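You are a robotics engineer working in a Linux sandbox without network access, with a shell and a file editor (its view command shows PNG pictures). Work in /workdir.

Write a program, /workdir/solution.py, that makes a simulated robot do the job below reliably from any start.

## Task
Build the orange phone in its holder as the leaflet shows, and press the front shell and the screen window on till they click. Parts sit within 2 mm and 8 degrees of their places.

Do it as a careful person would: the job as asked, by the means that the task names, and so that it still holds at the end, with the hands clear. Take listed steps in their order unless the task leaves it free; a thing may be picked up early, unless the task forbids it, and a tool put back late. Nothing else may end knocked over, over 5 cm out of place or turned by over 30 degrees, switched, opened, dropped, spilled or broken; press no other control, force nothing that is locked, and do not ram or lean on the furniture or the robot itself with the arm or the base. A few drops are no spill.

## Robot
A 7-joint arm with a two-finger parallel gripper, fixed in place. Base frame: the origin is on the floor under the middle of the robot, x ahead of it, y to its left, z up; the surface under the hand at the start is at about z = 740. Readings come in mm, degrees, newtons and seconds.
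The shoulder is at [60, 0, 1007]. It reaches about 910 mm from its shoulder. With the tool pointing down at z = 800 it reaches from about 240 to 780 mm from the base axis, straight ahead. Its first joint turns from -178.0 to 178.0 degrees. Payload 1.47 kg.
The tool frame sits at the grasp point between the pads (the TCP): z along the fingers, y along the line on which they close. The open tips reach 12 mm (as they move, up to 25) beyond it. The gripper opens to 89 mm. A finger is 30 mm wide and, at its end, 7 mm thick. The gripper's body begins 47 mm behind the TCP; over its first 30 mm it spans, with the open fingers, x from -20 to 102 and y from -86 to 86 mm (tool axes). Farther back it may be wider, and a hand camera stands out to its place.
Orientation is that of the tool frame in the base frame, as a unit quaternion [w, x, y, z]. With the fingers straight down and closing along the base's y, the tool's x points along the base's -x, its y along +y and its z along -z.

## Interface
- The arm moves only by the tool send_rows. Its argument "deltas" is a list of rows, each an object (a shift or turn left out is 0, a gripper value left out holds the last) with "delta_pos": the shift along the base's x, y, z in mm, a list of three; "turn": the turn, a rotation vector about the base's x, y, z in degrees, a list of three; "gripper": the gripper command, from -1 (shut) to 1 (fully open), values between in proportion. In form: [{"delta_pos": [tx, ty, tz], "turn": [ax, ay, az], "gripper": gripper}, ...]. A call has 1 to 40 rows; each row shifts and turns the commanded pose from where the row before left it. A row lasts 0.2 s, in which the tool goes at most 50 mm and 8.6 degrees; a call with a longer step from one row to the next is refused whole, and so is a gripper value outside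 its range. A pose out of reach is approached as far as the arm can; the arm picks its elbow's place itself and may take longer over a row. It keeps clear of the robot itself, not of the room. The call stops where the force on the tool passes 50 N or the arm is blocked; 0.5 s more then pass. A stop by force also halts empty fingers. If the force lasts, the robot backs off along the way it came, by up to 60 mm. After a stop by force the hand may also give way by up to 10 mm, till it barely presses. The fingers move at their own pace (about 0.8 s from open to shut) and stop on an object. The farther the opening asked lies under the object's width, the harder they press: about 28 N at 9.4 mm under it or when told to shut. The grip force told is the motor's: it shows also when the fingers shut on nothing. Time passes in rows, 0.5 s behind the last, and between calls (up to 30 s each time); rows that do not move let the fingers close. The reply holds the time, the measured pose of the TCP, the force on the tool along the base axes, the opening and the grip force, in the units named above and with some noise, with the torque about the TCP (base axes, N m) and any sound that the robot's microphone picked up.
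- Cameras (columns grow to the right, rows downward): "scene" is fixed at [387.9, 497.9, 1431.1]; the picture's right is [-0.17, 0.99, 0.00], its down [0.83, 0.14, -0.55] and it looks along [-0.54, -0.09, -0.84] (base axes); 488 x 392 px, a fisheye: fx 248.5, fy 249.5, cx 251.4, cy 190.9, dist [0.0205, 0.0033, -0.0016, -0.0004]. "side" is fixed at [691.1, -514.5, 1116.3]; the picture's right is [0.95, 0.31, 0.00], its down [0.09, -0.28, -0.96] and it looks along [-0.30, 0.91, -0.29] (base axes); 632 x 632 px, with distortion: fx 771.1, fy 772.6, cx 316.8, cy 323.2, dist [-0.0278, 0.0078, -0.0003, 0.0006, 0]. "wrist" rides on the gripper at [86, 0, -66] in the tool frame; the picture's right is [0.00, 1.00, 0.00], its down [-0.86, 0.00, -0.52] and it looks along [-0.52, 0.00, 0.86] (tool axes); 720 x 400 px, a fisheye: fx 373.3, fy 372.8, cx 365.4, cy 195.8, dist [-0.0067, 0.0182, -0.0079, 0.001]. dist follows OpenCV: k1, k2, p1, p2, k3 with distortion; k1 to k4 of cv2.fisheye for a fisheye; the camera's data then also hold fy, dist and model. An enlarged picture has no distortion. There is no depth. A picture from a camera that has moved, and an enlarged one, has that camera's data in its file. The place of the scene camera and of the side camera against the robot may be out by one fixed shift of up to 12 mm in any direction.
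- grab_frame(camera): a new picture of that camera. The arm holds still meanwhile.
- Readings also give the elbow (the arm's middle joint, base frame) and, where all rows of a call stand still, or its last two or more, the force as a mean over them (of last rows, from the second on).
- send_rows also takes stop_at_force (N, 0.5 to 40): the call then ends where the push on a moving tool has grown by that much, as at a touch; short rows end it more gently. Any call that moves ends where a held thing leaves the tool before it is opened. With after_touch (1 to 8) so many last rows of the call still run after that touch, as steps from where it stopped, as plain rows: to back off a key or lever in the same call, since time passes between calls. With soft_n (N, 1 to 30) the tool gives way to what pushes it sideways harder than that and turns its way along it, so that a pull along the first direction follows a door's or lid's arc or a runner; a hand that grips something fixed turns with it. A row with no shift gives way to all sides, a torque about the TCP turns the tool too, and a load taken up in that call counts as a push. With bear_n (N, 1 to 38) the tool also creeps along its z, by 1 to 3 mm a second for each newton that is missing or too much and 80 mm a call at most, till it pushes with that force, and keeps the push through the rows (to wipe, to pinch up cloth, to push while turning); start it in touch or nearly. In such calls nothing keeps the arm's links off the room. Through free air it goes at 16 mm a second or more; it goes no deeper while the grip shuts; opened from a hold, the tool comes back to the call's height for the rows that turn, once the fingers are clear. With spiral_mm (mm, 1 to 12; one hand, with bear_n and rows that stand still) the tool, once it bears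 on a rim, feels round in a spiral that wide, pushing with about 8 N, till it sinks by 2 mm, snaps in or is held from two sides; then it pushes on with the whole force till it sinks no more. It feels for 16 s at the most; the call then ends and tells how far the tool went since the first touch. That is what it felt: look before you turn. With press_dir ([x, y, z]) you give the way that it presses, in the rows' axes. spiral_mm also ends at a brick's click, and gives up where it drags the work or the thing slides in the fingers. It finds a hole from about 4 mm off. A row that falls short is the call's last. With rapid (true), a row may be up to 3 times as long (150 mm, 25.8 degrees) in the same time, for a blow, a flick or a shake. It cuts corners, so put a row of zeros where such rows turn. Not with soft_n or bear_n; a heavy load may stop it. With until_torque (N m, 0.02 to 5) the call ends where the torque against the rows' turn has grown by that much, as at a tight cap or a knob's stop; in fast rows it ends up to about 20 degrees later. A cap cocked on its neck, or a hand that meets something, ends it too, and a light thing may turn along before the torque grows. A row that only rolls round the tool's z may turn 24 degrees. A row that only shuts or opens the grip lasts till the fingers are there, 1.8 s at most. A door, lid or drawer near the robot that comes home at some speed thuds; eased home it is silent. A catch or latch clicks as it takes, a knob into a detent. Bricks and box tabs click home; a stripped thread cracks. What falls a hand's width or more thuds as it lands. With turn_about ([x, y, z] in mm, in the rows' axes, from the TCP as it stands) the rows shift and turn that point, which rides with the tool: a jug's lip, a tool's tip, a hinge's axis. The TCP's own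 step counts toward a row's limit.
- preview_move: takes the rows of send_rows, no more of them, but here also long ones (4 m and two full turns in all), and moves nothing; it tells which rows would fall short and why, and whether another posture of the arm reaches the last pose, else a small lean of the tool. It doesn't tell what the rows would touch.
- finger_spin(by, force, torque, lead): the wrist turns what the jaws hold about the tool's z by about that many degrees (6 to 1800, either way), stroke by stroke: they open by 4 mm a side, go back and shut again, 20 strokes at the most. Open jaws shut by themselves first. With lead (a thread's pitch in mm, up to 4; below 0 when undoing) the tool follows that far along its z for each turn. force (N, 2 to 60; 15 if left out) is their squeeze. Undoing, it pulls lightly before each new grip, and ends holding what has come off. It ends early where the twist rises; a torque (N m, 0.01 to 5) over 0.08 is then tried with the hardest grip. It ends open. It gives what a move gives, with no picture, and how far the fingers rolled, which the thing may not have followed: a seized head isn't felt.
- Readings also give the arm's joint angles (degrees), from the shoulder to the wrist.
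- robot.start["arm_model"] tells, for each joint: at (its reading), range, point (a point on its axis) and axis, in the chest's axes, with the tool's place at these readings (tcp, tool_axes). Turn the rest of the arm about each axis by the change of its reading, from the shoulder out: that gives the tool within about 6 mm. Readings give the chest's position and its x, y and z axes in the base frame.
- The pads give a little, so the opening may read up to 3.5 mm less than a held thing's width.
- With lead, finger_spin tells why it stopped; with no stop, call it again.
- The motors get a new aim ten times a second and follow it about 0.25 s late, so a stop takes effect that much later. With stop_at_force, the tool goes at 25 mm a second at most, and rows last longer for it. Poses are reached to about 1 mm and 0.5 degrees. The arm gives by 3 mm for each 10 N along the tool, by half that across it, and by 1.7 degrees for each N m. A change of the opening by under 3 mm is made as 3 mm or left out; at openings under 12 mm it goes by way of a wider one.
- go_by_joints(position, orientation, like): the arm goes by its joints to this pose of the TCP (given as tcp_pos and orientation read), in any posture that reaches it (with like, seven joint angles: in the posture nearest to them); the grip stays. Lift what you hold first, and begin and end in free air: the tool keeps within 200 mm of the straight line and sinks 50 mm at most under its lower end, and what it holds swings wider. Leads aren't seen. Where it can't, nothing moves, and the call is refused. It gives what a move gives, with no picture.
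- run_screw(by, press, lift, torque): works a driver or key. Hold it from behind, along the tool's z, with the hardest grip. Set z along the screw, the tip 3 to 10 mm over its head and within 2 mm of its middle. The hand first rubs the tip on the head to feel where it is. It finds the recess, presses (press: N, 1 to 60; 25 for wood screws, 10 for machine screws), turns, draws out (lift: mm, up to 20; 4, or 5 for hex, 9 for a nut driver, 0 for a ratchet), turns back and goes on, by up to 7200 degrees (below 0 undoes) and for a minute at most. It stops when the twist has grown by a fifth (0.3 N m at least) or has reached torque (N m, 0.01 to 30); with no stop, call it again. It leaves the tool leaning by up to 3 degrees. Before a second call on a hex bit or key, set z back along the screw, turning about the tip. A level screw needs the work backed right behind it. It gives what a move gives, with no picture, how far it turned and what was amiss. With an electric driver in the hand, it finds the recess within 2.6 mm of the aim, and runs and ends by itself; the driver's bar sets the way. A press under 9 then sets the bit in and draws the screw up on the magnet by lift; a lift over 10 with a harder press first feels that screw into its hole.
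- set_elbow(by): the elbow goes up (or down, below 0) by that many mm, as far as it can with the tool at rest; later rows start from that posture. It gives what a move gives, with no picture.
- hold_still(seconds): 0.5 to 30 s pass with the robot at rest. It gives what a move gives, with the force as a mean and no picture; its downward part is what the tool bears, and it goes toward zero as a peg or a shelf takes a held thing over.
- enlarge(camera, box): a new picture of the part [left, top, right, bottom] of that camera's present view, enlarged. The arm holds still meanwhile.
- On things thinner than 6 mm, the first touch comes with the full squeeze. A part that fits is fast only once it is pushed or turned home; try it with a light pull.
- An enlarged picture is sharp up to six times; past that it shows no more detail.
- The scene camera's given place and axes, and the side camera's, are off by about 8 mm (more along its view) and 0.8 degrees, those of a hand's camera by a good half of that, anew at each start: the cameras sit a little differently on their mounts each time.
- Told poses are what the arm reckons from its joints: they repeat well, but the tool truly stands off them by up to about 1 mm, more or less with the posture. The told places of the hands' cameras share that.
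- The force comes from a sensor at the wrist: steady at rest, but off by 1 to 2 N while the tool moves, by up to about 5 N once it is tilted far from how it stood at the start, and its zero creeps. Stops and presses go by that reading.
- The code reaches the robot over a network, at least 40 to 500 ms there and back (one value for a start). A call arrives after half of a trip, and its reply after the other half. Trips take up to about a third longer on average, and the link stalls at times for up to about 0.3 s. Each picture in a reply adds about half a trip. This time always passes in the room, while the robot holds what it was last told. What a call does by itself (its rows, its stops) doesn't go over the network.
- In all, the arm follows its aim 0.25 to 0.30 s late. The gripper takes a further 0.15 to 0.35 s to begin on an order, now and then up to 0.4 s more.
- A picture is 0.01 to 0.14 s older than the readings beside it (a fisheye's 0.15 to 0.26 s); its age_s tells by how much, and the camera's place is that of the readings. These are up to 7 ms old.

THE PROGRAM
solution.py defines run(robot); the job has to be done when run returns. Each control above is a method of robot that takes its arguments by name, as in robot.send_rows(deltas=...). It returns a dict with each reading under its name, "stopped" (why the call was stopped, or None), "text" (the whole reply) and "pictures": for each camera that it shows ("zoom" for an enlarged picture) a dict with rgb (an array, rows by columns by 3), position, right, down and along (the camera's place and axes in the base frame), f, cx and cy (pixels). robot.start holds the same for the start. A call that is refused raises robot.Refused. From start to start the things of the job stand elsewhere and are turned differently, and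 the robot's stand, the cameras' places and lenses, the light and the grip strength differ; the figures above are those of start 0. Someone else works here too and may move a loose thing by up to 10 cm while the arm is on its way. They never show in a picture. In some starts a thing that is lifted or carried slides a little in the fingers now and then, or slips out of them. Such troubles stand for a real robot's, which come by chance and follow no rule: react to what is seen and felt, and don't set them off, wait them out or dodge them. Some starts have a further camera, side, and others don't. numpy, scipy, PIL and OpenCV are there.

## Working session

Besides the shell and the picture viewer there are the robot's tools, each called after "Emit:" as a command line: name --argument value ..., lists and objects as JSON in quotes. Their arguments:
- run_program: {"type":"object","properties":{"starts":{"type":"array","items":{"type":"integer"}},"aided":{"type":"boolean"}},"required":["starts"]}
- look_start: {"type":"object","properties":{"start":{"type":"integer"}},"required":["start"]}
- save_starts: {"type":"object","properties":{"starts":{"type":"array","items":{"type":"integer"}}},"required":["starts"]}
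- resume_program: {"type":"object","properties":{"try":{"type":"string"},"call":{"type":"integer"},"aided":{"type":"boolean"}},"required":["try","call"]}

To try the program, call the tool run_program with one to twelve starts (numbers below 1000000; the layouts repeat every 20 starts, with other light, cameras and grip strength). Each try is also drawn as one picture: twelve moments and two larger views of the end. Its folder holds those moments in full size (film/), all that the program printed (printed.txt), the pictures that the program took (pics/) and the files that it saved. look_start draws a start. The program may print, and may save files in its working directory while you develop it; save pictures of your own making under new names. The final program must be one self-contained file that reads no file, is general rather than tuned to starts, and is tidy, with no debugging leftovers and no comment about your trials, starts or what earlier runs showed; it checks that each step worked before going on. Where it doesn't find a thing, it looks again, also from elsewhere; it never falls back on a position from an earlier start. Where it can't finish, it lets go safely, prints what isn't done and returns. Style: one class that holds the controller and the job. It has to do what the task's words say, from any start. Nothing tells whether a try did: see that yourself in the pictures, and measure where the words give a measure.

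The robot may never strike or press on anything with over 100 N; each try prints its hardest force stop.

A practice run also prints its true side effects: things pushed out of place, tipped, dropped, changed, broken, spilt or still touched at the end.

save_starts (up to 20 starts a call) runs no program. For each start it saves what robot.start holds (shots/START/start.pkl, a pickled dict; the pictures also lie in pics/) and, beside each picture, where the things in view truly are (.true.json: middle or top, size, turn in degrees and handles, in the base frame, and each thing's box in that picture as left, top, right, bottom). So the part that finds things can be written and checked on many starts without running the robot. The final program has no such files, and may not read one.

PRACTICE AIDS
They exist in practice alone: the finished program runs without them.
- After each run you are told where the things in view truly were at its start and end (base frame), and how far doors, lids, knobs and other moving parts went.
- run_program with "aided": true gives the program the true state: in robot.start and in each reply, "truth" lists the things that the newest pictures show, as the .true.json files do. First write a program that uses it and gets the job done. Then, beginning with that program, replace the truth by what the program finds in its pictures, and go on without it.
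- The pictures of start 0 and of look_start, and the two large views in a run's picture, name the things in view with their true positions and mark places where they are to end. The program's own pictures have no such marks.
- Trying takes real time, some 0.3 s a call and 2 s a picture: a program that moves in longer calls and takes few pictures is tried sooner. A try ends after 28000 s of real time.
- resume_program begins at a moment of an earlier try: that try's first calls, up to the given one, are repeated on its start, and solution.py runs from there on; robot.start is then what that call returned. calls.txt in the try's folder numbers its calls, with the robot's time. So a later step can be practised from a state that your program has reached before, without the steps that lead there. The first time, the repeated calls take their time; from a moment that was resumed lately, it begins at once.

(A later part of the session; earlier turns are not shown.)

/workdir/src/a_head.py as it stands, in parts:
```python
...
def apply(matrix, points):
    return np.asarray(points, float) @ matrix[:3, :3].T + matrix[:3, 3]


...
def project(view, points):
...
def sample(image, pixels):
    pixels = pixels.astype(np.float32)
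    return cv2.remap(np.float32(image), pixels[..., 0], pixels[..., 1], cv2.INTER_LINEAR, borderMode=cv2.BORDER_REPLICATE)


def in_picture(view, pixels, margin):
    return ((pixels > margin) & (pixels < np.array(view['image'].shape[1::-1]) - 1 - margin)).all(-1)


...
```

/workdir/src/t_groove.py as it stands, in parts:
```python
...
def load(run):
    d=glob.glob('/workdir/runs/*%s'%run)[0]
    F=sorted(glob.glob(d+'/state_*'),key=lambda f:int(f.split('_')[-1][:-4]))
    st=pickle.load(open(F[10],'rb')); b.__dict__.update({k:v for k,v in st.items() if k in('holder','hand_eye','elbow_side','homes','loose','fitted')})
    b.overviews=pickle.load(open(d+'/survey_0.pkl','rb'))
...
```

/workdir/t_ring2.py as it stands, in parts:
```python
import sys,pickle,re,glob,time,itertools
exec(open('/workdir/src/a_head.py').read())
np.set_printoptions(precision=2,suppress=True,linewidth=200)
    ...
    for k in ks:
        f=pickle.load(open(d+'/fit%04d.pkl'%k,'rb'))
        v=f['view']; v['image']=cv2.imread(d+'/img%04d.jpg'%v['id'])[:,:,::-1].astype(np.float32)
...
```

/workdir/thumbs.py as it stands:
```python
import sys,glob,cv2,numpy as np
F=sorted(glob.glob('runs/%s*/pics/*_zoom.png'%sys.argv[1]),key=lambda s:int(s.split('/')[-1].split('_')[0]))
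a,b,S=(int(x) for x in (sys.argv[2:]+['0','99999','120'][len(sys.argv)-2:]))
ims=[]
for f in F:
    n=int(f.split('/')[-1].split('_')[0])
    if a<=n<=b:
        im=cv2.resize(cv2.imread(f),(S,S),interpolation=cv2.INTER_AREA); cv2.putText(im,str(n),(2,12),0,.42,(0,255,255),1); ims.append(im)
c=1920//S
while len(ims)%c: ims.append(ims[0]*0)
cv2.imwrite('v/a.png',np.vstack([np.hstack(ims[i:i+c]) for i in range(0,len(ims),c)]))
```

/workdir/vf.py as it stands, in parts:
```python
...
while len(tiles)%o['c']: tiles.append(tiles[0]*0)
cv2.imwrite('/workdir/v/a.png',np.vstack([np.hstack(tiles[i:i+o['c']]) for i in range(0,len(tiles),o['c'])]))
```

Emit:
run_program --starts '[1320,1321,1324,1327,1329,1333,1338,1339]' --aided true

```text
start 1320: the program ran to its end; ended at 1198 s after 510 calls; force stops 0; side effects: none; picture: runs/044_start1320/film.png
truly, at the start (base frame, mm): rear housing middle [343.0, 436.0, 752.0], turned -47.0 degrees; phone cell middle [580.0, 249.0, 756.0], turned -44.0 degrees; ringer middle [626.0, 210.0, 756.0], turned -44.0 degrees; vibrator motor middle [491.0, 152.0, 756.0], turned -44.0 degrees; rear camera middle [534.0, 110.0, 756.0], turned -44.0 degrees; torch diode middle [456.0, 117.0, 756.0], turned -44.0 degrees; torch diode middle [499.0, 75.0, 756.0], turned -44.0 degrees; earphone connector middle [574.0, 66.0, 756.0], turned -44.0 degrees; aerial strip middle [547.0, 176.0, 756.0], turned -44.0 degrees; charging connector middle [540.0, 31.0, 756.0], turned -44.0 degrees; mouthpiece capsule middle [421.0, 81.0, 756.0], turned -44.0 degrees; main board middle [648.0, 138.0, 754.0], turned -44.0 degrees; phone screen middle [251.0, 350.0, 755.0], turned -47.0 degrees; earpiece middle [464.0, 39.0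, 755.0], turned -44.0 degrees; call key strip middle [261.0, 232.0, 757.0], turned -47.0 degrees; number pad middle [195.0, 297.0, 757.0], turned -47.0 degrees
truly, at the end (base frame, mm): rear housing middle [462.0, 264.0, 756.0], turned -45.0 degrees; phone cell middle [580.0, 249.0, 756.0], turned -44.0 degrees; ringer middle [473.0, 292.0, 755.0], turned -74.0 degrees; vibrator motor middle [491.0, 152.0, 756.0], turned -44.0 degrees; rear camera middle [534.0, 110.0, 756.0], turned -44.0 degrees; torch diode middle [512.0, 299.0, 755.0], turned 45.0 degrees; torch diode middle [720.0, 197.0, 744.0], turned 42.0 degrees; earphone connector middle [574.0, 66.0, 756.0], turned -44.0 degrees; aerial strip middle [428.0, 230.0, 755.0], turned -45.0 degrees; charging connector middle [540.0, 31.0, 756.0], turned -44.0 degrees; mouthpiece capsule middle [712.0, 198.0, 744.0], turned 93.0 degrees; main board middle [648.0, 138.0, 754.0], turned -44.0 degrees; phone screen middle [251.0, 350.0, 755.0], turned -47.0 degrees; earpiece middle [464.0, 39.0, 755.0], turned -44.0 degrees; call key strip middle [261.0, 232.0, 757.0], turned -47.0 degrees; number pad middle [195.0, 297.0, 757.0], turned -47.0 degrees
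toss ringer:2/3R1 groove FAIL left di:1/0R4 toss right d:2/3R1 groove FAIL mouthpi:1/0R2 toss aerial:2/5R2 | fitted 6

start 1321: the program ran to its end; ended at 1541 s after 606 calls; force stops 0; side effects: none; picture: runs/044_start1321/film.png
truly, at the start (base frame, mm): rear housing middle [343.0, 446.0, 752.0], turned -44.0 degrees; phone cell middle [601.0, 242.0, 756.0], turned -47.0 degrees; ringer middle [645.0, 201.0, 756.0], turned -47.0 degrees; vibrator motor middle [508.0, 148.0, 756.0], turned -47.0 degrees; rear camera middle [549.0, 104.0, 756.0], turned -47.0 degrees; torch diode middle [471.0, 114.0, 756.0], turned -47.0 degrees; torch diode middle [513.0, 70.0, 756.0], turned -47.0 degrees; earphone connector middle [587.0, 58.0, 756.0], turned -47.0 degrees; aerial strip middle [565.0, 169.0, 756.0], turned -47.0 degrees; charging connector middle [552.0, 25.0, 756.0], turned -47.0 degrees; mouthpiece capsule middle [435.0, 79.0, 756.0], turned -47.0 degrees; main board middle [664.0, 128.0, 754.0], turned -47.0 degrees; phone screen middle [256.0, 355.0, 755.0], turned -44.0 degrees; earpiece middle [476.0, 36.0, 755.0], turned -47.0 degrees; call key strip middle [271.0, 238.0, 757.0], turned -44.0 degrees; number pad middle [203.0, 300.0, 757.0], turned -44.0 degrees
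truly, at the end (base frame, mm): rear housing middle [463.0, 265.0, 756.0], turned -45.0 degrees; phone cell middle [601.0, 242.0, 756.0], turned -47.0 degrees; ringer middle [703.0, 204.0, 743.0], turned -13.0 degrees; vibrator motor middle [493.0, 272.0, 755.0], turned 135.0 degrees; rear camera middle [549.0, 104.0, 756.0], turned -47.0 degrees; torch diode middle [471.0, 114.0, 756.0], turned -47.0 degrees; torch diode middle [513.0, 70.0, 756.0], turned -47.0 degrees; earphone connector middle [483.0, 312.0, 755.0], turned -44.0 degrees; aerial strip middle [428.0, 230.0, 755.0], turned -45.0 degrees; charging connector middle [552.0, 25.0, 756.0], turned -47.0 degrees; mouthpiece capsule middle [581.0, 336.0, 744.0], turned -44.0 degrees; main board middle [664.0, 128.0, 754.0], turned -47.0 degrees; phone screen middle [256.0, 356.0, 755.0], turned -44.0 degrees; earpiece middle [476.0, 36.0, 755.0], turned -47.0 degrees; call key strip middle [271.0, 238.0, 757.0], turned -44.0 degrees; number pad middle [203.0, 300.0, 757.0], turned -44.0 degrees
toss LOST motor:3/11R5 groove drag FAIL ringer:1/0R5 toss earphon:2/3R1 groove FAIL mouthpi:1/0 toss aerial:2/3R1 | fitted 6

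start 1324: the program ran to its end; ended at 1164 s after 518 calls; force stops 0; side effects: none; picture: runs/044_start1324/film.png
truly, at the start (base frame, mm): rear housing middle [514.0, 128.0, 752.0], turned -92.0 degrees; phone cell middle [538.0, -200.0, 756.0], turned -85.0 degrees; ringer middle [548.0, -259.0, 756.0], turned -85.0 degrees; vibrator motor middle [407.0, -216.0, 756.0], turned -85.0 degrees; rear camera middle [413.0, -275.0, 756.0], turned -85.0 degrees; torch diode middle [357.0, -220.0, 756.0], turned -85.0 degrees; torch diode middle [363.0, -280.0, 756.0], turned -85.0 degrees; earphone connector middle [414.0, -335.0, 756.0], turned -85.0 degrees; aerial strip middle [465.0, -235.0, 756.0], turned -85.0 degrees; charging connector middle [366.0, -340.0, 756.0], turned -85.0 degrees; mouthpiece capsule middle [308.0, -224.0, 756.0], turned -85.0 degrees; main board middle [518.0, -328.0, 754.0], turned -85.0 degrees; phone screen middle [388.0, 132.0, 755.0], turned -92.0 degrees; earpiece middle [313.0, -284.0, 755.0], turned -85.0 degrees; call key strip middle [311.0, 43.0, 757.0], turned -92.0 degrees; number pad middle [311.0, 135.0, 757.0], turned -92.0 degrees
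truly, at the end (base frame, mm): rear housing middle [464.0, -89.0, 756.0], turned -90.0 degrees; phone cell middle [538.0, -200.0, 756.0], turned -85.0 degrees; ringer middle [492.0, -77.0, 755.0], turned -77.0 degrees; vibrator motor middle [492.0, -106.0, 755.0], turned -90.0 degrees; rear camera middle [413.0, -275.0, 756.0], turned -85.0 degrees; torch diode middle [357.0, -220.0, 756.0], turned -85.0 degrees; torch diode middle [363.0, -280.0, 756.0], turned -85.0 degrees; earphone connector middle [512.0, -70.0, 755.0], turned -90.0 degrees; aerial strip middle [415.0, -89.0, 755.0], turned -90.0 degrees; charging connector middle [404.0, -82.0, 755.0], turned 90.0 degrees; mouthpiece capsule middle [308.0, -224.0, 756.0], turned -85.0 degrees; main board middle [518.0, -328.0, 754.0], turned -85.0 degrees; phone screen middle [388.0, 132.0, 755.0], turned -92.0 degrees; earpiece middle [313.0, -284.0, 755.0], turned -85.0 degrees; call key strip middle [311.0, 43.0, 757.0], turned -92.0 degrees; number pad middle [311.0, 135.0, 757.0], turned -92.0 degrees
toss motor:2/3R1 groove noswing noswing ringer:2/3R1 toss earphon:2/3R2 groove chargin:2/3R1 toss aerial:2/3R1 | fitted 6

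start 1327: the program ran to its end; ended at 1468 s after 605 calls; force stops 0; side effects: none; picture: runs/044_start1327/film.png
truly, at the start (base frame, mm): rear housing middle [519.0, 396.0, 752.0], turned -44.0 degrees; phone cell middle [773.0, 204.0, 756.0], turned -47.0 degrees; ringer middle [817.0, 162.0, 756.0], turned -47.0 degrees; vibrator motor middle [679.0, 111.0, 756.0], turned -47.0 degrees; rear camera middle [719.0, 67.0, 756.0], turned -47.0 degrees; torch diode middle [642.0, 77.0, 756.0], turned -47.0 degrees; torch diode middle [682.0, 33.0, 756.0], turned -47.0 degrees; earphone connector middle [757.0, 20.0, 756.0], turned -47.0 degrees; aerial strip middle [736.0, 131.0, 756.0], turned -47.0 degrees; charging connector middle [722.0, -12.0, 756.0], turned -47.0 degrees; mouthpiece capsule middle [605.0, 43.0, 756.0], turned -47.0 degrees; main board middle [835.0, 89.0, 754.0], turned -47.0 degrees; phone screen middle [431.0, 305.0, 755.0], turned -44.0 degrees; earpiece middle [646.0, -1.0, 755.0], turned -47.0 degrees; call key strip middle [446.0, 188.0, 757.0], turned -44.0 degrees; number pad middle [378.0, 250.0, 757.0], turned -44.0 degrees
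truly, at the end (base frame, mm): rear housing middle [639.0, 229.0, 756.0], turned -45.0 degrees; phone cell middle [773.0, 204.0, 756.0], turned -47.0 degrees; ringer middle [846.0, 196.0, 743.0], turned -18.0 degrees; vibrator motor middle [670.0, 237.0, 755.0], turned -45.0 degrees; rear camera middle [719.0, 67.0, 756.0], turned -47.0 degrees; torch diode middle [642.0, 77.0, 756.0], turned -47.0 degrees; torch diode middle [682.0, 33.0, 756.0], turned -47.0 degrees; earphone connector middle [659.0, 276.0, 755.0], turned -45.0 degrees; aerial strip middle [604.0, 195.0, 755.0], turned -45.0 degrees; charging connector middle [722.0, -12.0, 756.0], turned -47.0 degrees; mouthpiece capsule middle [805.0, 248.0, 743.0], turned -25.0 degrees; main board middle [835.0, 89.0, 754.0], turned -47.0 degrees; phone screen middle [431.0, 305.0, 755.0], turned -44.0 degrees; earpiece middle [646.0, -1.0, 755.0], turned -47.0 degrees; call key strip middle [446.0, 188.0, 757.0], turned -44.0 degrees; number pad middle [378.0, 250.0, 757.0], turned -44.0 degrees
toss motor:2/9R4 groove FAIL ringer:1/0R5 toss earphon:2/7R3 groove FAIL mouthpi:1/0R4 toss aerial:2/3R1 | fitted 6

start 1329: the program ran to its end; ended at 2139 s after 862 calls; force stops 0; side effects: none; picture: runs/044_start1329/film.png
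truly, at the start (base frame, mm): rear housing middle [421.0, 448.0, 752.0], turned -47.0 degrees; phone cell middle [648.0, 251.0, 756.0], turned -44.0 degrees; ringer middle [694.0, 212.0, 756.0], turned -44.0 degrees; vibrator motor middle [560.0, 153.0, 756.0], turned -44.0 degrees; rear camera middle [603.0, 112.0, 756.0], turned -44.0 degrees; torch diode middle [525.0, 117.0, 756.0], turned -44.0 degrees; torch diode middle [568.0, 76.0, 756.0], turned -44.0 degrees; earphone connector middle [643.0, 67.0, 756.0], turned -44.0 degrees; aerial strip middle [616.0, 177.0, 756.0], turned -44.0 degrees; charging connector middle [610.0, 32.0, 756.0], turned -44.0 degrees; mouthpiece capsule middle [490.0, 81.0, 756.0], turned -44.0 degrees; main board middle [717.0, 140.0, 754.0], turned -44.0 degrees; phone screen middle [329.0, 361.0, 755.0], turned -47.0 degrees; earpiece middle [533.0, 40.0, 755.0], turned -44.0 degrees; call key strip middle [339.0, 244.0, 757.0], turned -47.0 degrees; number pad middle [273.0, 308.0, 757.0], turned -47.0 degrees
truly, at the end (base frame, mm): rear housing middle [533.0, 264.0, 756.0], turned -45.0 degrees; phone cell middle [645.0, 250.0, 756.0], turned -44.0 degrees; ringer middle [692.0, 212.0, 756.0], turned -44.0 degrees; vibrator motor middle [557.0, 152.0, 756.0], turned -44.0 degrees; rear camera middle [568.0, 295.0, 755.0], turned -45.0 degrees; torch diode middle [523.0, 116.0, 756.0], turned -44.0 degrees; torch diode middle [583.0, 298.0, 755.0], turned -135.0 degrees; earphone connector middle [542.0, 348.0, 743.0], turned -54.0 degrees; aerial strip middle [613.0, 176.0, 756.0], turned -44.0 degrees; charging connector middle [485.0, 226.0, 755.0], turned -45.0 degrees; mouthpiece capsule middle [498.0, 214.0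, 755.0], turned 78.0 degrees; main board middle [714.0, 140.0, 754.0], turned -44.0 degrees; phone screen middle [329.0, 361.0, 755.0], turned -47.0 degrees; earpiece middle [532.0, 38.0, 755.0], turned -44.0 degrees; call key strip middle [339.0, 244.0, 757.0], turned -47.0 degrees; number pad middle [273.0, 308.0, 757.0], turned -47.0 degrees
toss earphon:2/5R2 groove drag camera:2/9R5 toss right d:2/5R2 groove drag drag drag drag mouthpi:2/7R7 toss chargin:2/9R4 | fitted 6

start 1333: the program ran to its end; ended at 1807 s after 724 calls; force stops 0; side effects: none; picture: runs/044_start1333/film.png
truly, at the start (base frame, mm): rear housing middle [444.0, 416.0, 752.0], turned -43.0 degrees; phone cell middle [700.0, 212.0, 756.0], turned -45.0 degrees; ringer middle [745.0, 172.0, 756.0], turned -45.0 degrees; vibrator motor middle [609.0, 116.0, 756.0], turned -45.0 degrees; rear camera middle [652.0, 73.0, 756.0], turned -45.0 degrees; torch diode middle [574.0, 80.0, 756.0], turned -45.0 degrees; torch diode middle [616.0, 38.0, 756.0], turned -45.0 degrees; earphone connector middle [691.0, 28.0, 756.0], turned -45.0 degrees; aerial strip middle [666.0, 138.0, 756.0], turned -45.0 degrees; charging connector middle [657.0, -6.0, 756.0], turned -45.0 degrees; mouthpiece capsule middle [539.0, 45.0, 756.0], turned -45.0 degrees; main board middle [766.0, 100.0, 754.0], turned -45.0 degrees; phone screen middle [359.0, 324.0, 755.0], turned -43.0 degrees; earpiece middle [581.0, 3.0, 755.0], turned -45.0 degrees; call key strip middle [376.0, 207.0, 757.0], turned -43.0 degrees; number pad middle [306.0, 267.0, 757.0], turned -43.0 degrees
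truly, at the end (base frame, mm): rear housing middle [569.0, 230.0, 756.0], turned -45.0 degrees; phone cell middle [696.0, 208.0, 756.0], turned -44.0 degrees; ringer middle [741.0, 169.0, 756.0], turned -44.0 degrees; vibrator motor middle [599.0, 237.0, 755.0], turned -44.0 degrees; rear camera middle [603.0, 261.0, 755.0], turned 136.0 degrees; torch diode middle [793.0, 177.0, 743.0], turned 28.0 degrees; torch diode middle [603.0, 280.0, 755.0], turned -46.0 degrees; earphone connector middle [589.0, 277.0, 755.0], turned 135.0 degrees; aerial strip middle [534.0, 195.0, 755.0], turned -45.0 degrees; charging connector middle [657.0, -11.0, 756.0], turned -44.0 degrees; mouthpiece capsule middle [537.0, 38.0, 756.0], turned -44.0 degrees; main board middle [764.0, 97.0, 754.0], turned -44.0 degrees; phone screen middle [359.0, 324.0, 755.0], turned -43.0 degrees; earpiece middle [580.0, -3.0, 755.0], turned -44.0 degrees; call key strip middle [376.0, 207.0, 757.0], turned -43.0 degrees; number pad middle [306.0, 267.0, 757.0], turned -43.0 degrees
toss motor:2/9R5 groove drag drag earphon:2/3R3 toss camera:2/9R4 groove left di:2/3R1 toss aerial:2/3R1 | fitted 6

start 1338: the program ran to its end; ended at 1825 s after 746 calls; force stops 0; side effects: none; picture: runs/044_start1338/film.png
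truly, at the start (base frame, mm): rear housing middle [338.0, 509.0, 752.0], turned -44.0 degrees; phone cell middle [594.0, 325.0, 756.0], turned -44.0 degrees; ringer middle [640.0, 287.0, 756.0], turned -44.0 degrees; vibrator motor middle [505.0, 227.0, 756.0], turned -44.0 degrees; rear camera middle [549.0, 186.0, 756.0], turned -44.0 degrees; torch diode middle [471.0, 191.0, 756.0], turned -44.0 degrees; torch diode middle [514.0, 150.0, 756.0], turned -44.0 degrees; earphone connector middle [589.0, 141.0, 756.0], turned -44.0 degrees; aerial strip middle [561.0, 251.0, 756.0], turned -44.0 degrees; charging connector middle [556.0, 107.0, 756.0], turned -44.0 degrees; mouthpiece capsule middle [436.0, 155.0, 756.0], turned -44.0 degrees; main board middle [663.0, 215.0, 754.0], turned -44.0 degrees; phone screen middle [251.0, 418.0, 755.0], turned -44.0 degrees; earpiece middle [479.0, 114.0, 755.0], turned -44.0 degrees; call key strip middle [266.0, 301.0, 757.0], turned -44.0 degrees; number pad middle [198.0, 363.0, 757.0], turned -44.0 degrees
truly, at the end (base frame, mm): rear housing middle [462.0, 335.0, 756.0], turned -45.0 degrees; phone cell middle [594.0, 325.0, 756.0], turned -44.0 degrees; ringer middle [473.0, 363.0, 755.0], turned -94.0 degrees; vibrator motor middle [492.0, 343.0, 755.0], turned 135.0 degrees; rear camera middle [541.0, 174.0, 749.0], turned -55.0 degrees; torch diode middle [512.0, 370.0, 755.0], turned 135.0 degrees; torch diode middle [514.0, 150.0, 756.0], turned -44.0 degrees; earphone connector middle [482.0, 382.0, 755.0], turned 135.0 degrees; aerial strip middle [562.0, 252.0, 756.0], turned -38.0 degrees; charging connector middle [415.0, 298.0, 755.0], turned 135.0 degrees; mouthpiece capsule middle [436.0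, 155.0, 756.0], turned -44.0 degrees; main board middle [663.0, 215.0, 754.0], turned -44.0 degrees; phone screen middle [251.0, 419.0, 755.0], turned -44.0 degrees; earpiece middle [479.0, 114.0, 755.0], turned -44.0 degrees; call key strip middle [266.0, 302.0, 757.0], turned -44.0 degrees; number pad middle [198.0, 363.0, 757.0], turned -44.0 degrees
toss motor:3/15R8 groove drag drag drag ringer:2/3R4 toss earphon:2/8R3 groove right d:2/3R1 toss chargin:2/3R1 | fitted 6

start 1339: the program ran to its end; ended at 1876 s after 779 calls; force stops 0; side effects: none; picture: runs/044_start1339/film.png
truly, at the start (base frame, mm): rear housing middle [303.0, 496.0, 752.0], turned -44.0 degrees; phone cell middle [563.0, 270.0, 756.0], turned -45.0 degrees; ringer middle [608.0, 230.0, 756.0], turned -45.0 degrees; vibrator motor middle [472.0, 174.0, 756.0], turned -45.0 degrees; rear camera middle [515.0, 131.0, 756.0], turned -45.0 degrees; torch diode middle [437.0, 138.0, 756.0], turned -45.0 degrees; torch diode middle [479.0, 96.0, 756.0], turned -45.0 degrees; earphone connector middle [554.0, 86.0, 756.0], turned -45.0 degrees; aerial strip middle [529.0, 196.0, 756.0], turned -45.0 degrees; charging connector middle [520.0, 52.0, 756.0], turned -45.0 degrees; mouthpiece capsule middle [402.0, 103.0, 756.0], turned -45.0 degrees; main board middle [629.0, 158.0, 754.0], turned -45.0 degrees; phone screen middle [216.0, 404.0, 755.0], turned -44.0 degrees; earpiece middle [444.0, 61.0, 755.0], turned -45.0 degrees; call key strip middle [232.0, 287.0, 757.0], turned -44.0 degrees; number pad middle [163.0, 349.0, 757.0], turned -44.0 degrees
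truly, at the end (base frame, mm): rear housing middle [427.0, 300.0, 756.0], turned -45.0 degrees; phone cell middle [564.0, 269.0, 756.0], turned -45.0 degrees; ringer middle [609.0, 229.0, 756.0], turned -45.0 degrees; vibrator motor middle [457.0, 308.0, 755.0], turned -45.0 degrees; rear camera middle [515.0, 131.0, 756.0], turned -45.0 degrees; torch diode middle [437.0, 138.0, 756.0], turned -45.0 degrees; torch diode middle [461.0, 350.0, 755.0], turned 134.0 degrees; earphone connector middle [447.0, 347.0, 755.0], turned -45.0 degrees; aerial strip middle [530.0, 195.0, 756.0], turned -45.0 degrees; charging connector middle [379.0, 262.0, 755.0], turned 135.0 degrees; mouthpiece capsule middle [391.0, 249.0, 755.0], turned -118.0 degrees; main board middle [630.0, 157.0, 754.0], turned -45.0 degrees; phone screen middle [216.0, 405.0, 755.0], turned -44.0 degrees; earpiece middle [444.0, 60.0, 755.0], turned -45.0 degrees; call key strip middle [232.0, 288.0, 757.0], turned -44.0 degrees; number pad middle [163.0, 349.0, 757.0], turned -44.0 degrees
toss motor:2/3R1 groove earphon:2/3R2 toss left di:2/5R2 groove drag drag drag drag drag drag drag drag mouthpi:2/7R11 toss chargin:2/7R3 | fitted 6
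```

```bash
cd /workdir; cat f.sh rl.sh; for r in 1320 1321 1327; do echo "== $r"; grep -E "^TOSS|^RESCUE|   drag |^=>" runs/044_start$r/log.txt | cut -c1-110 | awk '/^TOSS/{p=($0 ~ / 12[0-9]\.[0-9]+ 0.00/)} p' ; done
```

```text
#!/bin/bash
./rl.sh $1 "$2" | grep -v "^EXAMINE\|^   touch False" | grep -v "${4:-recognise}" | sed 's/\[-\?0.0 -\?0.0 /[/; s/ proud.*//; s/^ *//' | cut -c1-110 | sed -n "$3"; echo
#!/bin/bash
# recovery lines of a run
grep -v "^      \|state\|fit#\|cand \|^INSPECT\|^RELEASE\|^PICK\|^INSERT\|^CHECK" runs/$1/log.txt | awk '/TRUE/{t=$0; next} {if(t!="" && ($0 ~ /recognise|inspect/)){print t}; t=""; print}' | sed -n "/${2:-TOSS\|RECOVER}/,\$p" | sed 's/\.[0-9][0-9]\]/]/g; s/\(\.[0-9]\)[0-9]/\1/g' | cut -c1-170
== 1320
TOSS left diode [225.26 124.56 0.00] 45.555899515727205
RESCUE ('left diode', 'side') [229.16 132.90 -9.98][0.00 0.00 2.19] 0
   drag False [229.16 132.90 -9.98][0.00 0.00 2.19]
RESCUE ('left diode', 'side') [229.03 132.60 -9.98][0.00 0.00 -2.74] 0
   drag False [229.03 132.60 -9.98][0.00 0.00 -2.74]
RESCUE ('left diode', 'side') [229.23 132.57 -9.98][0.00 0.00 -2.83] 0
   drag False [229.23 132.57 -9.98][0.00 0.00 -2.83]
RESCUE ('left diode', 'side') [229.08 132.91 -9.98][0.00 0.00 -2.48] 0
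   drag False [229.08 132.91 -9.98][0.00 0.00 -2.48]
=> left diode False off  picks 1 touches 0 t=614 real 233
TOSS mouthpiece [213.05 126.20 0.00] 53.93108356832933
RESCUE ('mouthpiece', 'side') [223.82 128.53 -9.93][0.00 0.00 -41.40] 0
   drag False [223.82 128.53 -9.93][0.00 0.00 -41.40]
RESCUE ('mouthpiece', 'side') [223.90 128.54 -3.93][0.00 0.00 -40.15] 0
   drag False [223.90 128.54 -3.93][0.00 0.00 -40.15]
=> mouthpiece False off  picks 1 touches 0 t=952 real 108
== 1321
TOSS ringer [211.91 129.27 0.00] 53.58560186232854
RESCUE ('ringer', 'top') [210.87 127.38 -5.52][18.66 -25.56 2.11] 0
   drag True [210.87 127.38 -5.52][18.66 -25.56 2.11]
RESCUE ('ringer', 'top') [213.03 126.76 -10.45][0.00 -0.00 0.22] 1
   drag False [213.03 126.76 -10.45][0.00 -0.00 0.22]
RESCUE ('ringer', 'top') [212.90 126.88 -10.45][0.00 -0.00 -13.51] 2
   drag False [212.90 126.88 -10.45][0.00 -0.00 -13.51]
RESCUE ('ringer', 'top') [212.94 126.92 -10.45][0.00 -0.00 -13.51] 0
   drag False [212.94 126.92 -10.45][0.00 -0.00 -13.51]
RESCUE ('ringer', 'top') [212.76 126.88 -10.45][0.00 -0.00 -13.51] 0
   drag False [212.76 126.88 -10.45][0.00 -0.00 -13.51]
=> ringer False off  picks 1 touches 0 t=1016 real 289
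TOSS mouthpiece [34.15 128.56 0.00] 47.79004272723162
=> mouthpiece False off  picks 1 touches 0 t=1352 real 69
== 1327
TOSS ringer [167.25 123.64 0.00] 43.742044663025084
RESCUE ('ringer', 'top') [168.72 123.60 -10.71][0.00 0.00 0.00] 0
   drag False [168.72 123.60 -10.71][0.00 0.00 0.00]
RESCUE ('ringer', 'top') [168.54 123.39 -10.71][0.00 0.00 0.00] 0
   drag False [168.54 123.39 -10.71][0.00 0.00 0.00]
RESCUE ('ringer', 'top') [168.77 123.56 -10.71][0.00 0.00 0.00] 0
   drag False [168.77 123.56 -10.71][0.00 0.00 0.00]
RESCUE ('ringer', 'top') [168.86 123.46 -10.71][0.00 0.00 0.00] 0
   drag False [168.86 123.46 -10.71][0.00 0.00 0.00]
RESCUE ('ringer', 'top') [168.81 123.40 -10.71][0.00 0.00 0.00] 0
   drag False [168.81 123.40 -10.71][0.00 0.00 0.00]
=> ringer False off  picks 1 touches 0 t=811 real 237
TOSS mouthpiece [72.29 127.95 0.00] 39.936676858108186
RESCUE ('mouthpiece', 'top') [104.11 131.26 -10.81][0.00 0.00 -0.00] 0
   drag False [104.11 131.26 -10.81][0.00 0.00 -0.00]
RESCUE ('mouthpiece', 'top') [104.02 131.08 -10.81][0.00 0.00 -0.00] 0
   drag False [104.02 131.08 -10.81][0.00 0.00 -0.00]
RESCUE ('mouthpiece', 'top') [104.06 131.08 -10.81][0.00 0.00 -0.00] 0
   drag False [104.06 131.08 -10.81][0.00 0.00 -0.00]
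RESCUE ('mouthpiece', 'top') [103.90 131.11 -10.81][0.00 0.00 -0.00] 0
   drag False [103.90 131.11 -10.81][0.00 0.00 -0.00]
=> mouthpiece False off  picks 1 touches 0 t=1293 real 123
```

```bash
cd /workdir; for r in 1329 1333 1339; do echo "== $r"; grep -E "^TOSS|^RESCUE|   drag |^=>" runs/044_start$r/log.txt | cut -c1-100 | awk '/^TOSS/{p=($0 ~ / 12[0-9]\.[0-9]+ 0.00/)} p' ; done; echo 1338; grep -E "^TOSS|^RESCUE|   drag |^=>" runs/044_start1338/log.txt | cut -c1-100 | head -24
```

```text
== 1329
TOSS camera [175.23 128.39 0.00] 40.3870746565181
RESCUE ('camera', 'back') [181.44 111.55 -10.74][-0.00 -0.00 -7.64] 0
   drag True [169.44 115.55 -10.74][-0.00 -0.00 -7.64]
RESCUE ('camera', 'side') [169.96 115.75 -10.74][-0.00 -0.00 -0.87] 0
RESCUE ('camera', 'back') [-205.12 15.62 -4.74][-0.00 0.00 88.56] 0
RESCUE ('camera', 'side') [-205.37 13.16 -4.74][-0.00 -0.00 -121.91] 0
RESCUE ('camera', 'side') [-211.74 14.72 -4.74][-0.00 0.00 87.90] 0
=> camera False off  picks 1 touches 8 t=836 real 301
=> camera True off [-0.19 0.26] picks 2 touches 9 t=896 real 350
TOSS mouthpiece [-3.72 128.07 0.00] 41.6632094375104
RESCUE ('mouthpiece', 'side') [6.68 129.93 -11.22][-0.00 -0.00 22.05] 0
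   drag True [6.68 109.93 -11.22][-0.00 -0.00 22.05]
RESCUE ('mouthpiece', 'side') [4.56 129.28 -11.22][-0.00 -0.00 22.08] 1
   drag True [4.56 109.28 -11.22][-0.00 -0.00 22.08]
RESCUE ('mouthpiece', 'top') [4.89 123.10 -11.22][-0.00 -0.00 22.08] 0
   drag True [4.89 107.10 -11.22][-0.00 -0.00 22.08]
RESCUE ('mouthpiece', 'side') [6.90 118.05 -11.22][-0.00 -0.00 4.35] 0
   drag True [6.90 110.05 -11.22][-0.00 -0.00 4.35]
RESCUE ('mouthpiece', 'back') [7.03 110.83 -11.22][-0.00 -0.00 4.35] 0
RESCUE ('mouthpiece', 'back') [-209.16 15.19 -5.22][-0.00 0.00 88.47] 0
RESCUE ('mouthpiece', 'side') [-215.86 14.94 -5.22][-0.00 0.00 88.45] 0
=> mouthpiece False off  picks 1 touches 6 t=1669 real 315
=> mouthpiece True off [-0.34 0.29] picks 2 touches 7 t=1729 real 362
== 1333
TOSS earphone connector [81.93 128.28 0.00] 50.66993263351944
RESCUE ('earphone connector', 'top') [84.38 126.13 -9.86][-0.00 -0.00 28.77] 0
   drag True [56.38 110.13 -9.86][-0.00 -0.00 28.77]
RESCUE ('earphone connector', 'top') [83.38 128.15 -9.86][-0.00 -0.00 26.36] 1
   drag True [59.38 112.15 -9.86][-0.00 -0.00 26.36]
RESCUE ('earphone connector', 'top') [59.63 111.93 -9.86][-0.00 -0.00 26.56] 0
=> earphone connector False off  picks 1 touches 2 t=898 real 190
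=> earphone connector True off [0.09 0.21] picks 2 touches 3 t=955 real 233
TOSS left diode [194.40 123.14 0.00] 52.439940556584375
RESCUE ('left diode', 'top') [172.34 -105.82 -3.20][0.00 -0.00 0.71] 0
=> left diode False off  picks 1 touches 2 t=1550 real 114
=> left diode True off [0.19 -0.17] picks 2 touches 3 t=1607 real 157
== 1339
TOSS earphone connector [66.43 123.87 0.00] 38.93322501829453
RESCUE ('earphone connector', 'side') [78.65 101.95 -10.74][-0.00 -0.00 -55.58] 0
RESCUE ('earphone connector', 'top') [75.00 99.36 -10.74][-0.00 -0.00 -140.78] 0
=> earphone connector False off  picks 1 touches 2 t=536 real 150
=> earphone connector True off [0.47 0.35] picks 2 touches 3 t=593 real 197
TOSS mouthpiece [-17.94 127.53 0.00] 36.03851717925802
RESCUE ('mouthpiece', 'back') [-32.49 129.56 -10.87][-0.00 0.00 -0.00] 0
   drag True [-32.49 109.56 -10.87][-0.00 0.00 -0.00]
RESCUE ('mouthpiece', 'back') [-32.70 129.87 -10.87][-0.00 0.00 0.00] 1
   drag True [-32.70 109.87 -10.87][-0.00 0.00 0.00]
RESCUE ('mouthpiece', 'back') [-32.80 130.15 -10.87][-0.00 0.00 0.00] 2
   drag True [-28.80 114.15 -10.87][-0.00 0.00 0.00]
RESCUE ('mouthpiece', 'back') [-32.42 130.21 -10.87][-0.00 0.00 0.00] 3
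   drag True [-28.42 114.21 -10.87][-0.00 0.00 0.00]
RESCUE ('mouthpiece', 'back') [-32.28 130.77 -10.87][-0.00 0.00 0.00] 4
   drag True [-36.28 114.77 -10.87][-0.00 0.00 0.00]
RESCUE ('mouthpiece', 'back') [-32.13 130.91 -10.87][-0.00 0.00 -0.00] 5
   drag True [-36.13 114.91 -10.87][-0.00 0.00 -0.00]
RESCUE ('mouthpiece', 'back') [-32.24 131.51 -10.87][-0.00 0.00 0.00] 0
   drag True [-32.24 111.51 -10.87][-0.00 0.00 0.00]
RESCUE ('mouthpiece', 'back') [-32.10 131.69 -10.87][-0.00 0.00 0.00] 1
   drag True [-32.10 131.69 -10.87][-0.00 0.00 0.00]
RESCUE ('mouthpiece', 'back') [26.46 111.54 -10.87][-0.00 0.00 0.00] 0
RESCUE ('mouthpiece', 'back') [-226.43 15.40 -4.87][-0.00 0.00 1.50] 0
RESCUE ('mouthpiece', 'side') [-227.10 21.25 -4.87][-0.00 0.00 0.66] 0
=> mouthpiece False off  picks 1 touches 6 t=1482 real 463
=> mouthpiece True off [0.09 -0.32] picks 2 touches 7 t=1541 real 505
1338
=> housing True off [-0.28 -0.17] picks 1 touches 1 t=166 real 60
RESCUE ('motor', 'back') [97.94 -45.28 -4.22][-0.00 -0.00 -90.32] 0
RESCUE ('motor', 'back') [-210.71 1.37 -4.22][-0.00 0.00 1.40] 0
RESCUE ('motor', 'side') [-210.02 5.81 -4.22][-0.00 0.00 1.38] 0
=> motor False off  picks 1 touches 6 t=413 real 197
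TOSS motor [-213.86 27.28 0.00] 25
RESCUE ('motor', 'back') [-210.78 28.34 -4.22][-0.00 0.00 -31.73] 0
RESCUE ('motor', 'back') [-210.03 0.82 -4.22][-0.00 0.00 0.68] 0
RESCUE ('motor', 'back') [-177.01 87.66 -4.22][-0.00 0.00 -7.15] 0
RESCUE ('motor', 'back') [-209.13 0.52 -4.22][-0.00 0.00 1.30] 0
RESCUE ('motor', 'side') [-209.90 5.61 -4.22][-0.00 0.00 1.18] 0
=> motor False off  picks 2 touches 14 t=757 real 485
=> motor True off [0.45 -0.18] picks 3 touches 15 t=820 real 538
TOSS ringer [64.93 128.15 0.00] 44.56321839756626
RESCUE ('ringer', 'top') [61.25 121.11 -7.37][-11.12 -13.70 34.24] 0
   drag True [45.25 109.11 -10.42][-0.00 0.00 35.73]
RESCUE ('ringer', 'top') [60.72 119.18 -6.69][6.30 -18.51 -36.15] 1
   drag True [40.72 115.18 -10.42][-0.00 -0.00 -38.09]
RESCUE ('ringer', 'top') [56.51 119.47 -10.42][-0.00 -0.00 -38.09] 2
   drag True [40.51 111.47 -10.42][-0.00 -0.00 -38.09]
RESCUE ('ringer', 'top') [41.14 110.89 -10.42][-0.00 0.00 51.91] 3
=> ringer False off  picks 1 touches 2 t=1083 real 241
=> ringer True off [0.02 -0.37] picks 2 touches 3 t=1134 real 277
TOSS earphone connector [151.53 0.24 0.00] -20
```

```bash
cd /workdir; grep -E "^TOSS|^RESCUE|   grips|^=>" runs/044_start1329/log.txt | cut -c1-120 | sed -n '/TOSS right/,$p' | grep -v mouthp | head -24; echo; grep -E "^TOSS|^RESCUE|   grips|^=>" runs/044_start1338/log.txt | cut -c1-120 | sed -n '/TOSS earph/,$p'; python - <<'E'
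import glob,pickle,re
exec(open('/workdir/src/a_head.py').read())
ims=[]
for run,pt in (('1329',(-25,50,5)),('1338',(165,-40,0))):
    d='/workdir/runs/044_start'+run; H=pickle.load(open(sorted(glob.glob(d+'/state_*'))[0],'rb'))['holder']; row=[]
    for f in sorted(glob.glob(d+'/img*.jpg')):
        n=int(f[-8:-4]); v=pickle.load(open(d+'/fit%04d.pkl'%n,'rb'))['view']; v['image']=cv2.imread(f)
        t=np.arange(-40,40,.8); g=np.stack([*np.meshgrid(t,-t),np.zeros((100,100))],-1)+pt
        if in_picture(v,project(v,apply(H,pt)),20):
            im=sample(v['image'],project(v,apply(H,g))).astype(np.uint8); cv2.putText(im,str(n),(2,12),0,.42,(0,255,255),1); row.append(im)
    row=row[-38:]
    while len(row)%19: row.append(row[0]*0)
    ims+=row
cv2.imwrite('/workdir/v/a.png',np.vstack([np.hstack(ims[i:i+19]) for i in range(0,len(ims),19)]))
E
```

```text
TOSS right diode [8.12 58.55 0.00] 0
RESCUE ('right diode', 'back') [26.65 78.38 -0.00][-0.00 -0.00 30.33] 0
   grips [(-90, 32, 0, '1.3'), (-75, 20, 0, '0.5'), (-30, 20, 0, '0.5'), (-75, 32, 0, '0.5'), (-60, 32, 0, '0.5')]
RESCUE ('right diode', 'back') [-209.77 15.06 -4.73][-0.00 0.00 88.55] 0
   grips [(0, 58, 79, '0.5'), (0, 20, 0, '0.5'), (90, 20, 0, '0.5'), (0, 32, 0, '0.5'), (90, 32, 0, '0.5')]
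=> right diode False off  picks 1 touches 4 t=1149 real 195
=> right diode True off [0.30 -0.58] picks 2 touches 5 t=1216 real 242
   grips []
   grips []
   grips []
   grips []
   grips [(0, 45, 0, '0.5'), (15, 45, 0, '0.5'), (30, 45, 0, '0.5'), (-45, 45, 0, '0.5'), (-30, 45, 0, '0.5')]
   grips [(0, 58, 65, '0.5'), (0, 20, 0, '0.5'), (15, 20, 0, '0.5'), (30, 20, 0, '0.5'), (45, 20, 0, '0.5')]
   grips [(0, 58, 65, '0.5'), (0, 20, 0, '0.5'), (-180, 20, 0, '0.5'), (0, 32, 0, '0.5'), (-180, 32, 0, '0.5')]
TOSS charging connector [197.13 -127.14 0.00] 0
RESCUE ('charging connector', 'side') [140.47 -111.85 -4.76][0.00 -0.00 7.89] 0
   grips [(90, 20, 0, '0.6'), (-90, 20, 0, '1.9'), (90, 32, 0, '0.6'), (-90, 32, 0, '0.6'), (90, 45, 0, '0.5')]
RESCUE ('charging connector', 'side') [-211.02 16.74 -4.76][-0.00 -0.00 88.42] 0
   grips [(0, 58, 65, '0.5'), (0, 20, 0, '0.5'), (-180, 20, 0, '0.5'), (0, 32, 0, '0.5'), (-180, 32, 0, '0.5')]
RESCUE ('charging connector', 'back') [-214.89 15.97 -4.76][-0.00 -0.00 88.08] 0
   grips [(0, 58, 65, '0.5'), (0, 20, 0, '0.5'), (0, 32, 0, '0.5'), (0, 45, 0, '0.5'), (0, 10, 0, '0.5')]
RESCUE ('charging connector', 'side') [-215.01 15.35 -4.76][-0.00 -0.00 88.45] 0
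   grips [(0, 58, 65, '0.5'), (0, 20, 0, '0.5'), (-180, 20, 0, '0.5'), (0, 32, 0, '0.5'), (-180, 32, 0, '0.5')]
=> charging connector False off  picks 1 touches 8 t=2082 real 260

TOSS earphone connector [151.53 0.24 0.00] -20
RESCUE ('earphone connector', 'back') [164.30 -32.84 -4.31][-0.00 0.00 58.47] 0
   grips [(-90, 10, 0, '3.6'), (-15, 20, 0, '0.5'), (-15, 10, 0, '0.5'), (-75, 20, 0, '0.5'), (-60, 20, 0, '0.5')]
RESCUE ('earphone connector', 'back') [-209.94 0.11 -4.31][-0.00 0.00 0.88] 0
   grips [(0, 58, 65, '0.5'), (0, 20, 0, '0.5'), (90, 20, 0, '0.5'), (0, 32, 0, '0.5'), (90, 32, 0, '0.5')]
RESCUE ('earphone connector', 'side') [-210.23 6.71 -4.31][-0.00 0.00 1.25] 0
   grips [(0, 58, 65, '0.5'), (0, 20, 0, '0.5'), (-180, 20, 0, '0.5'), (0, 32, 0, '0.5'), (-180, 32, 0, '0.5')]
=> earphone connector False off  picks 1 touches 6 t=1397 real 183
=> earphone connector True off [0.16 -0.22] picks 2 touches 8 t=1458 real 233
TOSS right diode [54.66 125.97 0.00] 40.662508434232166
RESCUE ('right diode', 'top') [52.49 107.99 -10.10][-0.00 0.00 5.28] 0
   grips [(0, 45, 0, '0.5'), (30, 45, 0, '0.7'), (-45, 45, 0, '0.7'), (-15, 45, 0, '0.7'), (-30, 45, 0, '2.1')]
=> right diode False off  picks 1 touches 2 t=1579 real 96
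=> right diode True off [-0.34 -0.65] picks 2 touches 3 t=1634 real 140
TOSS charging connector [-12.88 -68.70 0.00] -30
RESCUE ('charging connector', 'top') [-28.76 -74.62 0.00][-0.00 0.00 -43.51] 0
   grips [(-180, 20, 0, '0.5'), (-180, 32, 0, '0.5'), (-180, 10, 0, '0.5'), (0, 45, 0, '2.4'), (-180, 45, 0, '2.4')]
=> charging connector False off  picks 1 touches 2 t=1764 real 96
=> charging connector True off [-0.03 0.21] picks 2 touches 3 t=1823 real 143
```

View /workdir/v/a.png

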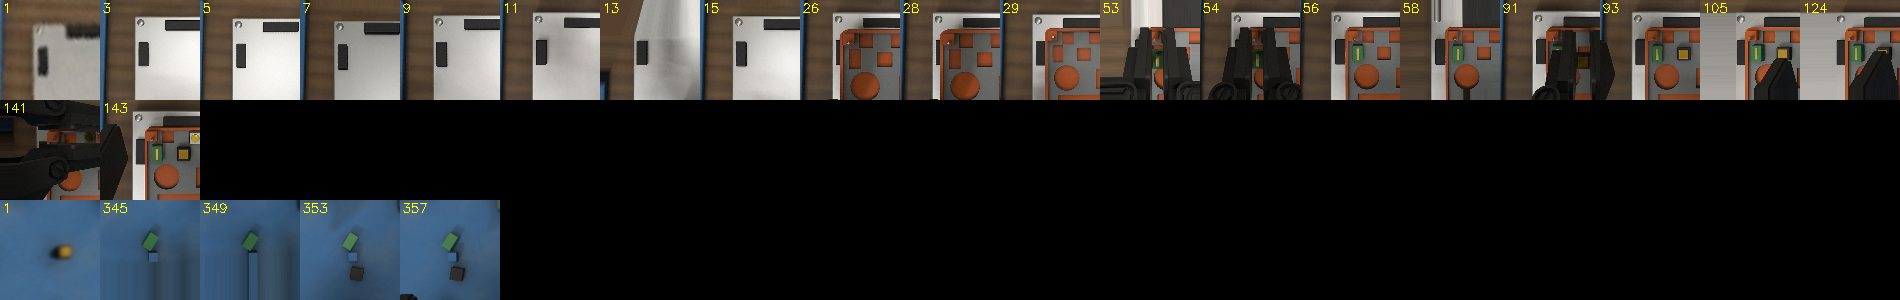

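```bash
cd /workdir; grep -n "TOSS mouth" -B1 runs/044_start1329/log.txt | head -2; python thumbs.py 044_start1329 520 760 160
```

```text
908-INSERT mouthpiece
909:TOSS mouthpiece [-3.72 128.07 0.00] 41.6632094375104
```

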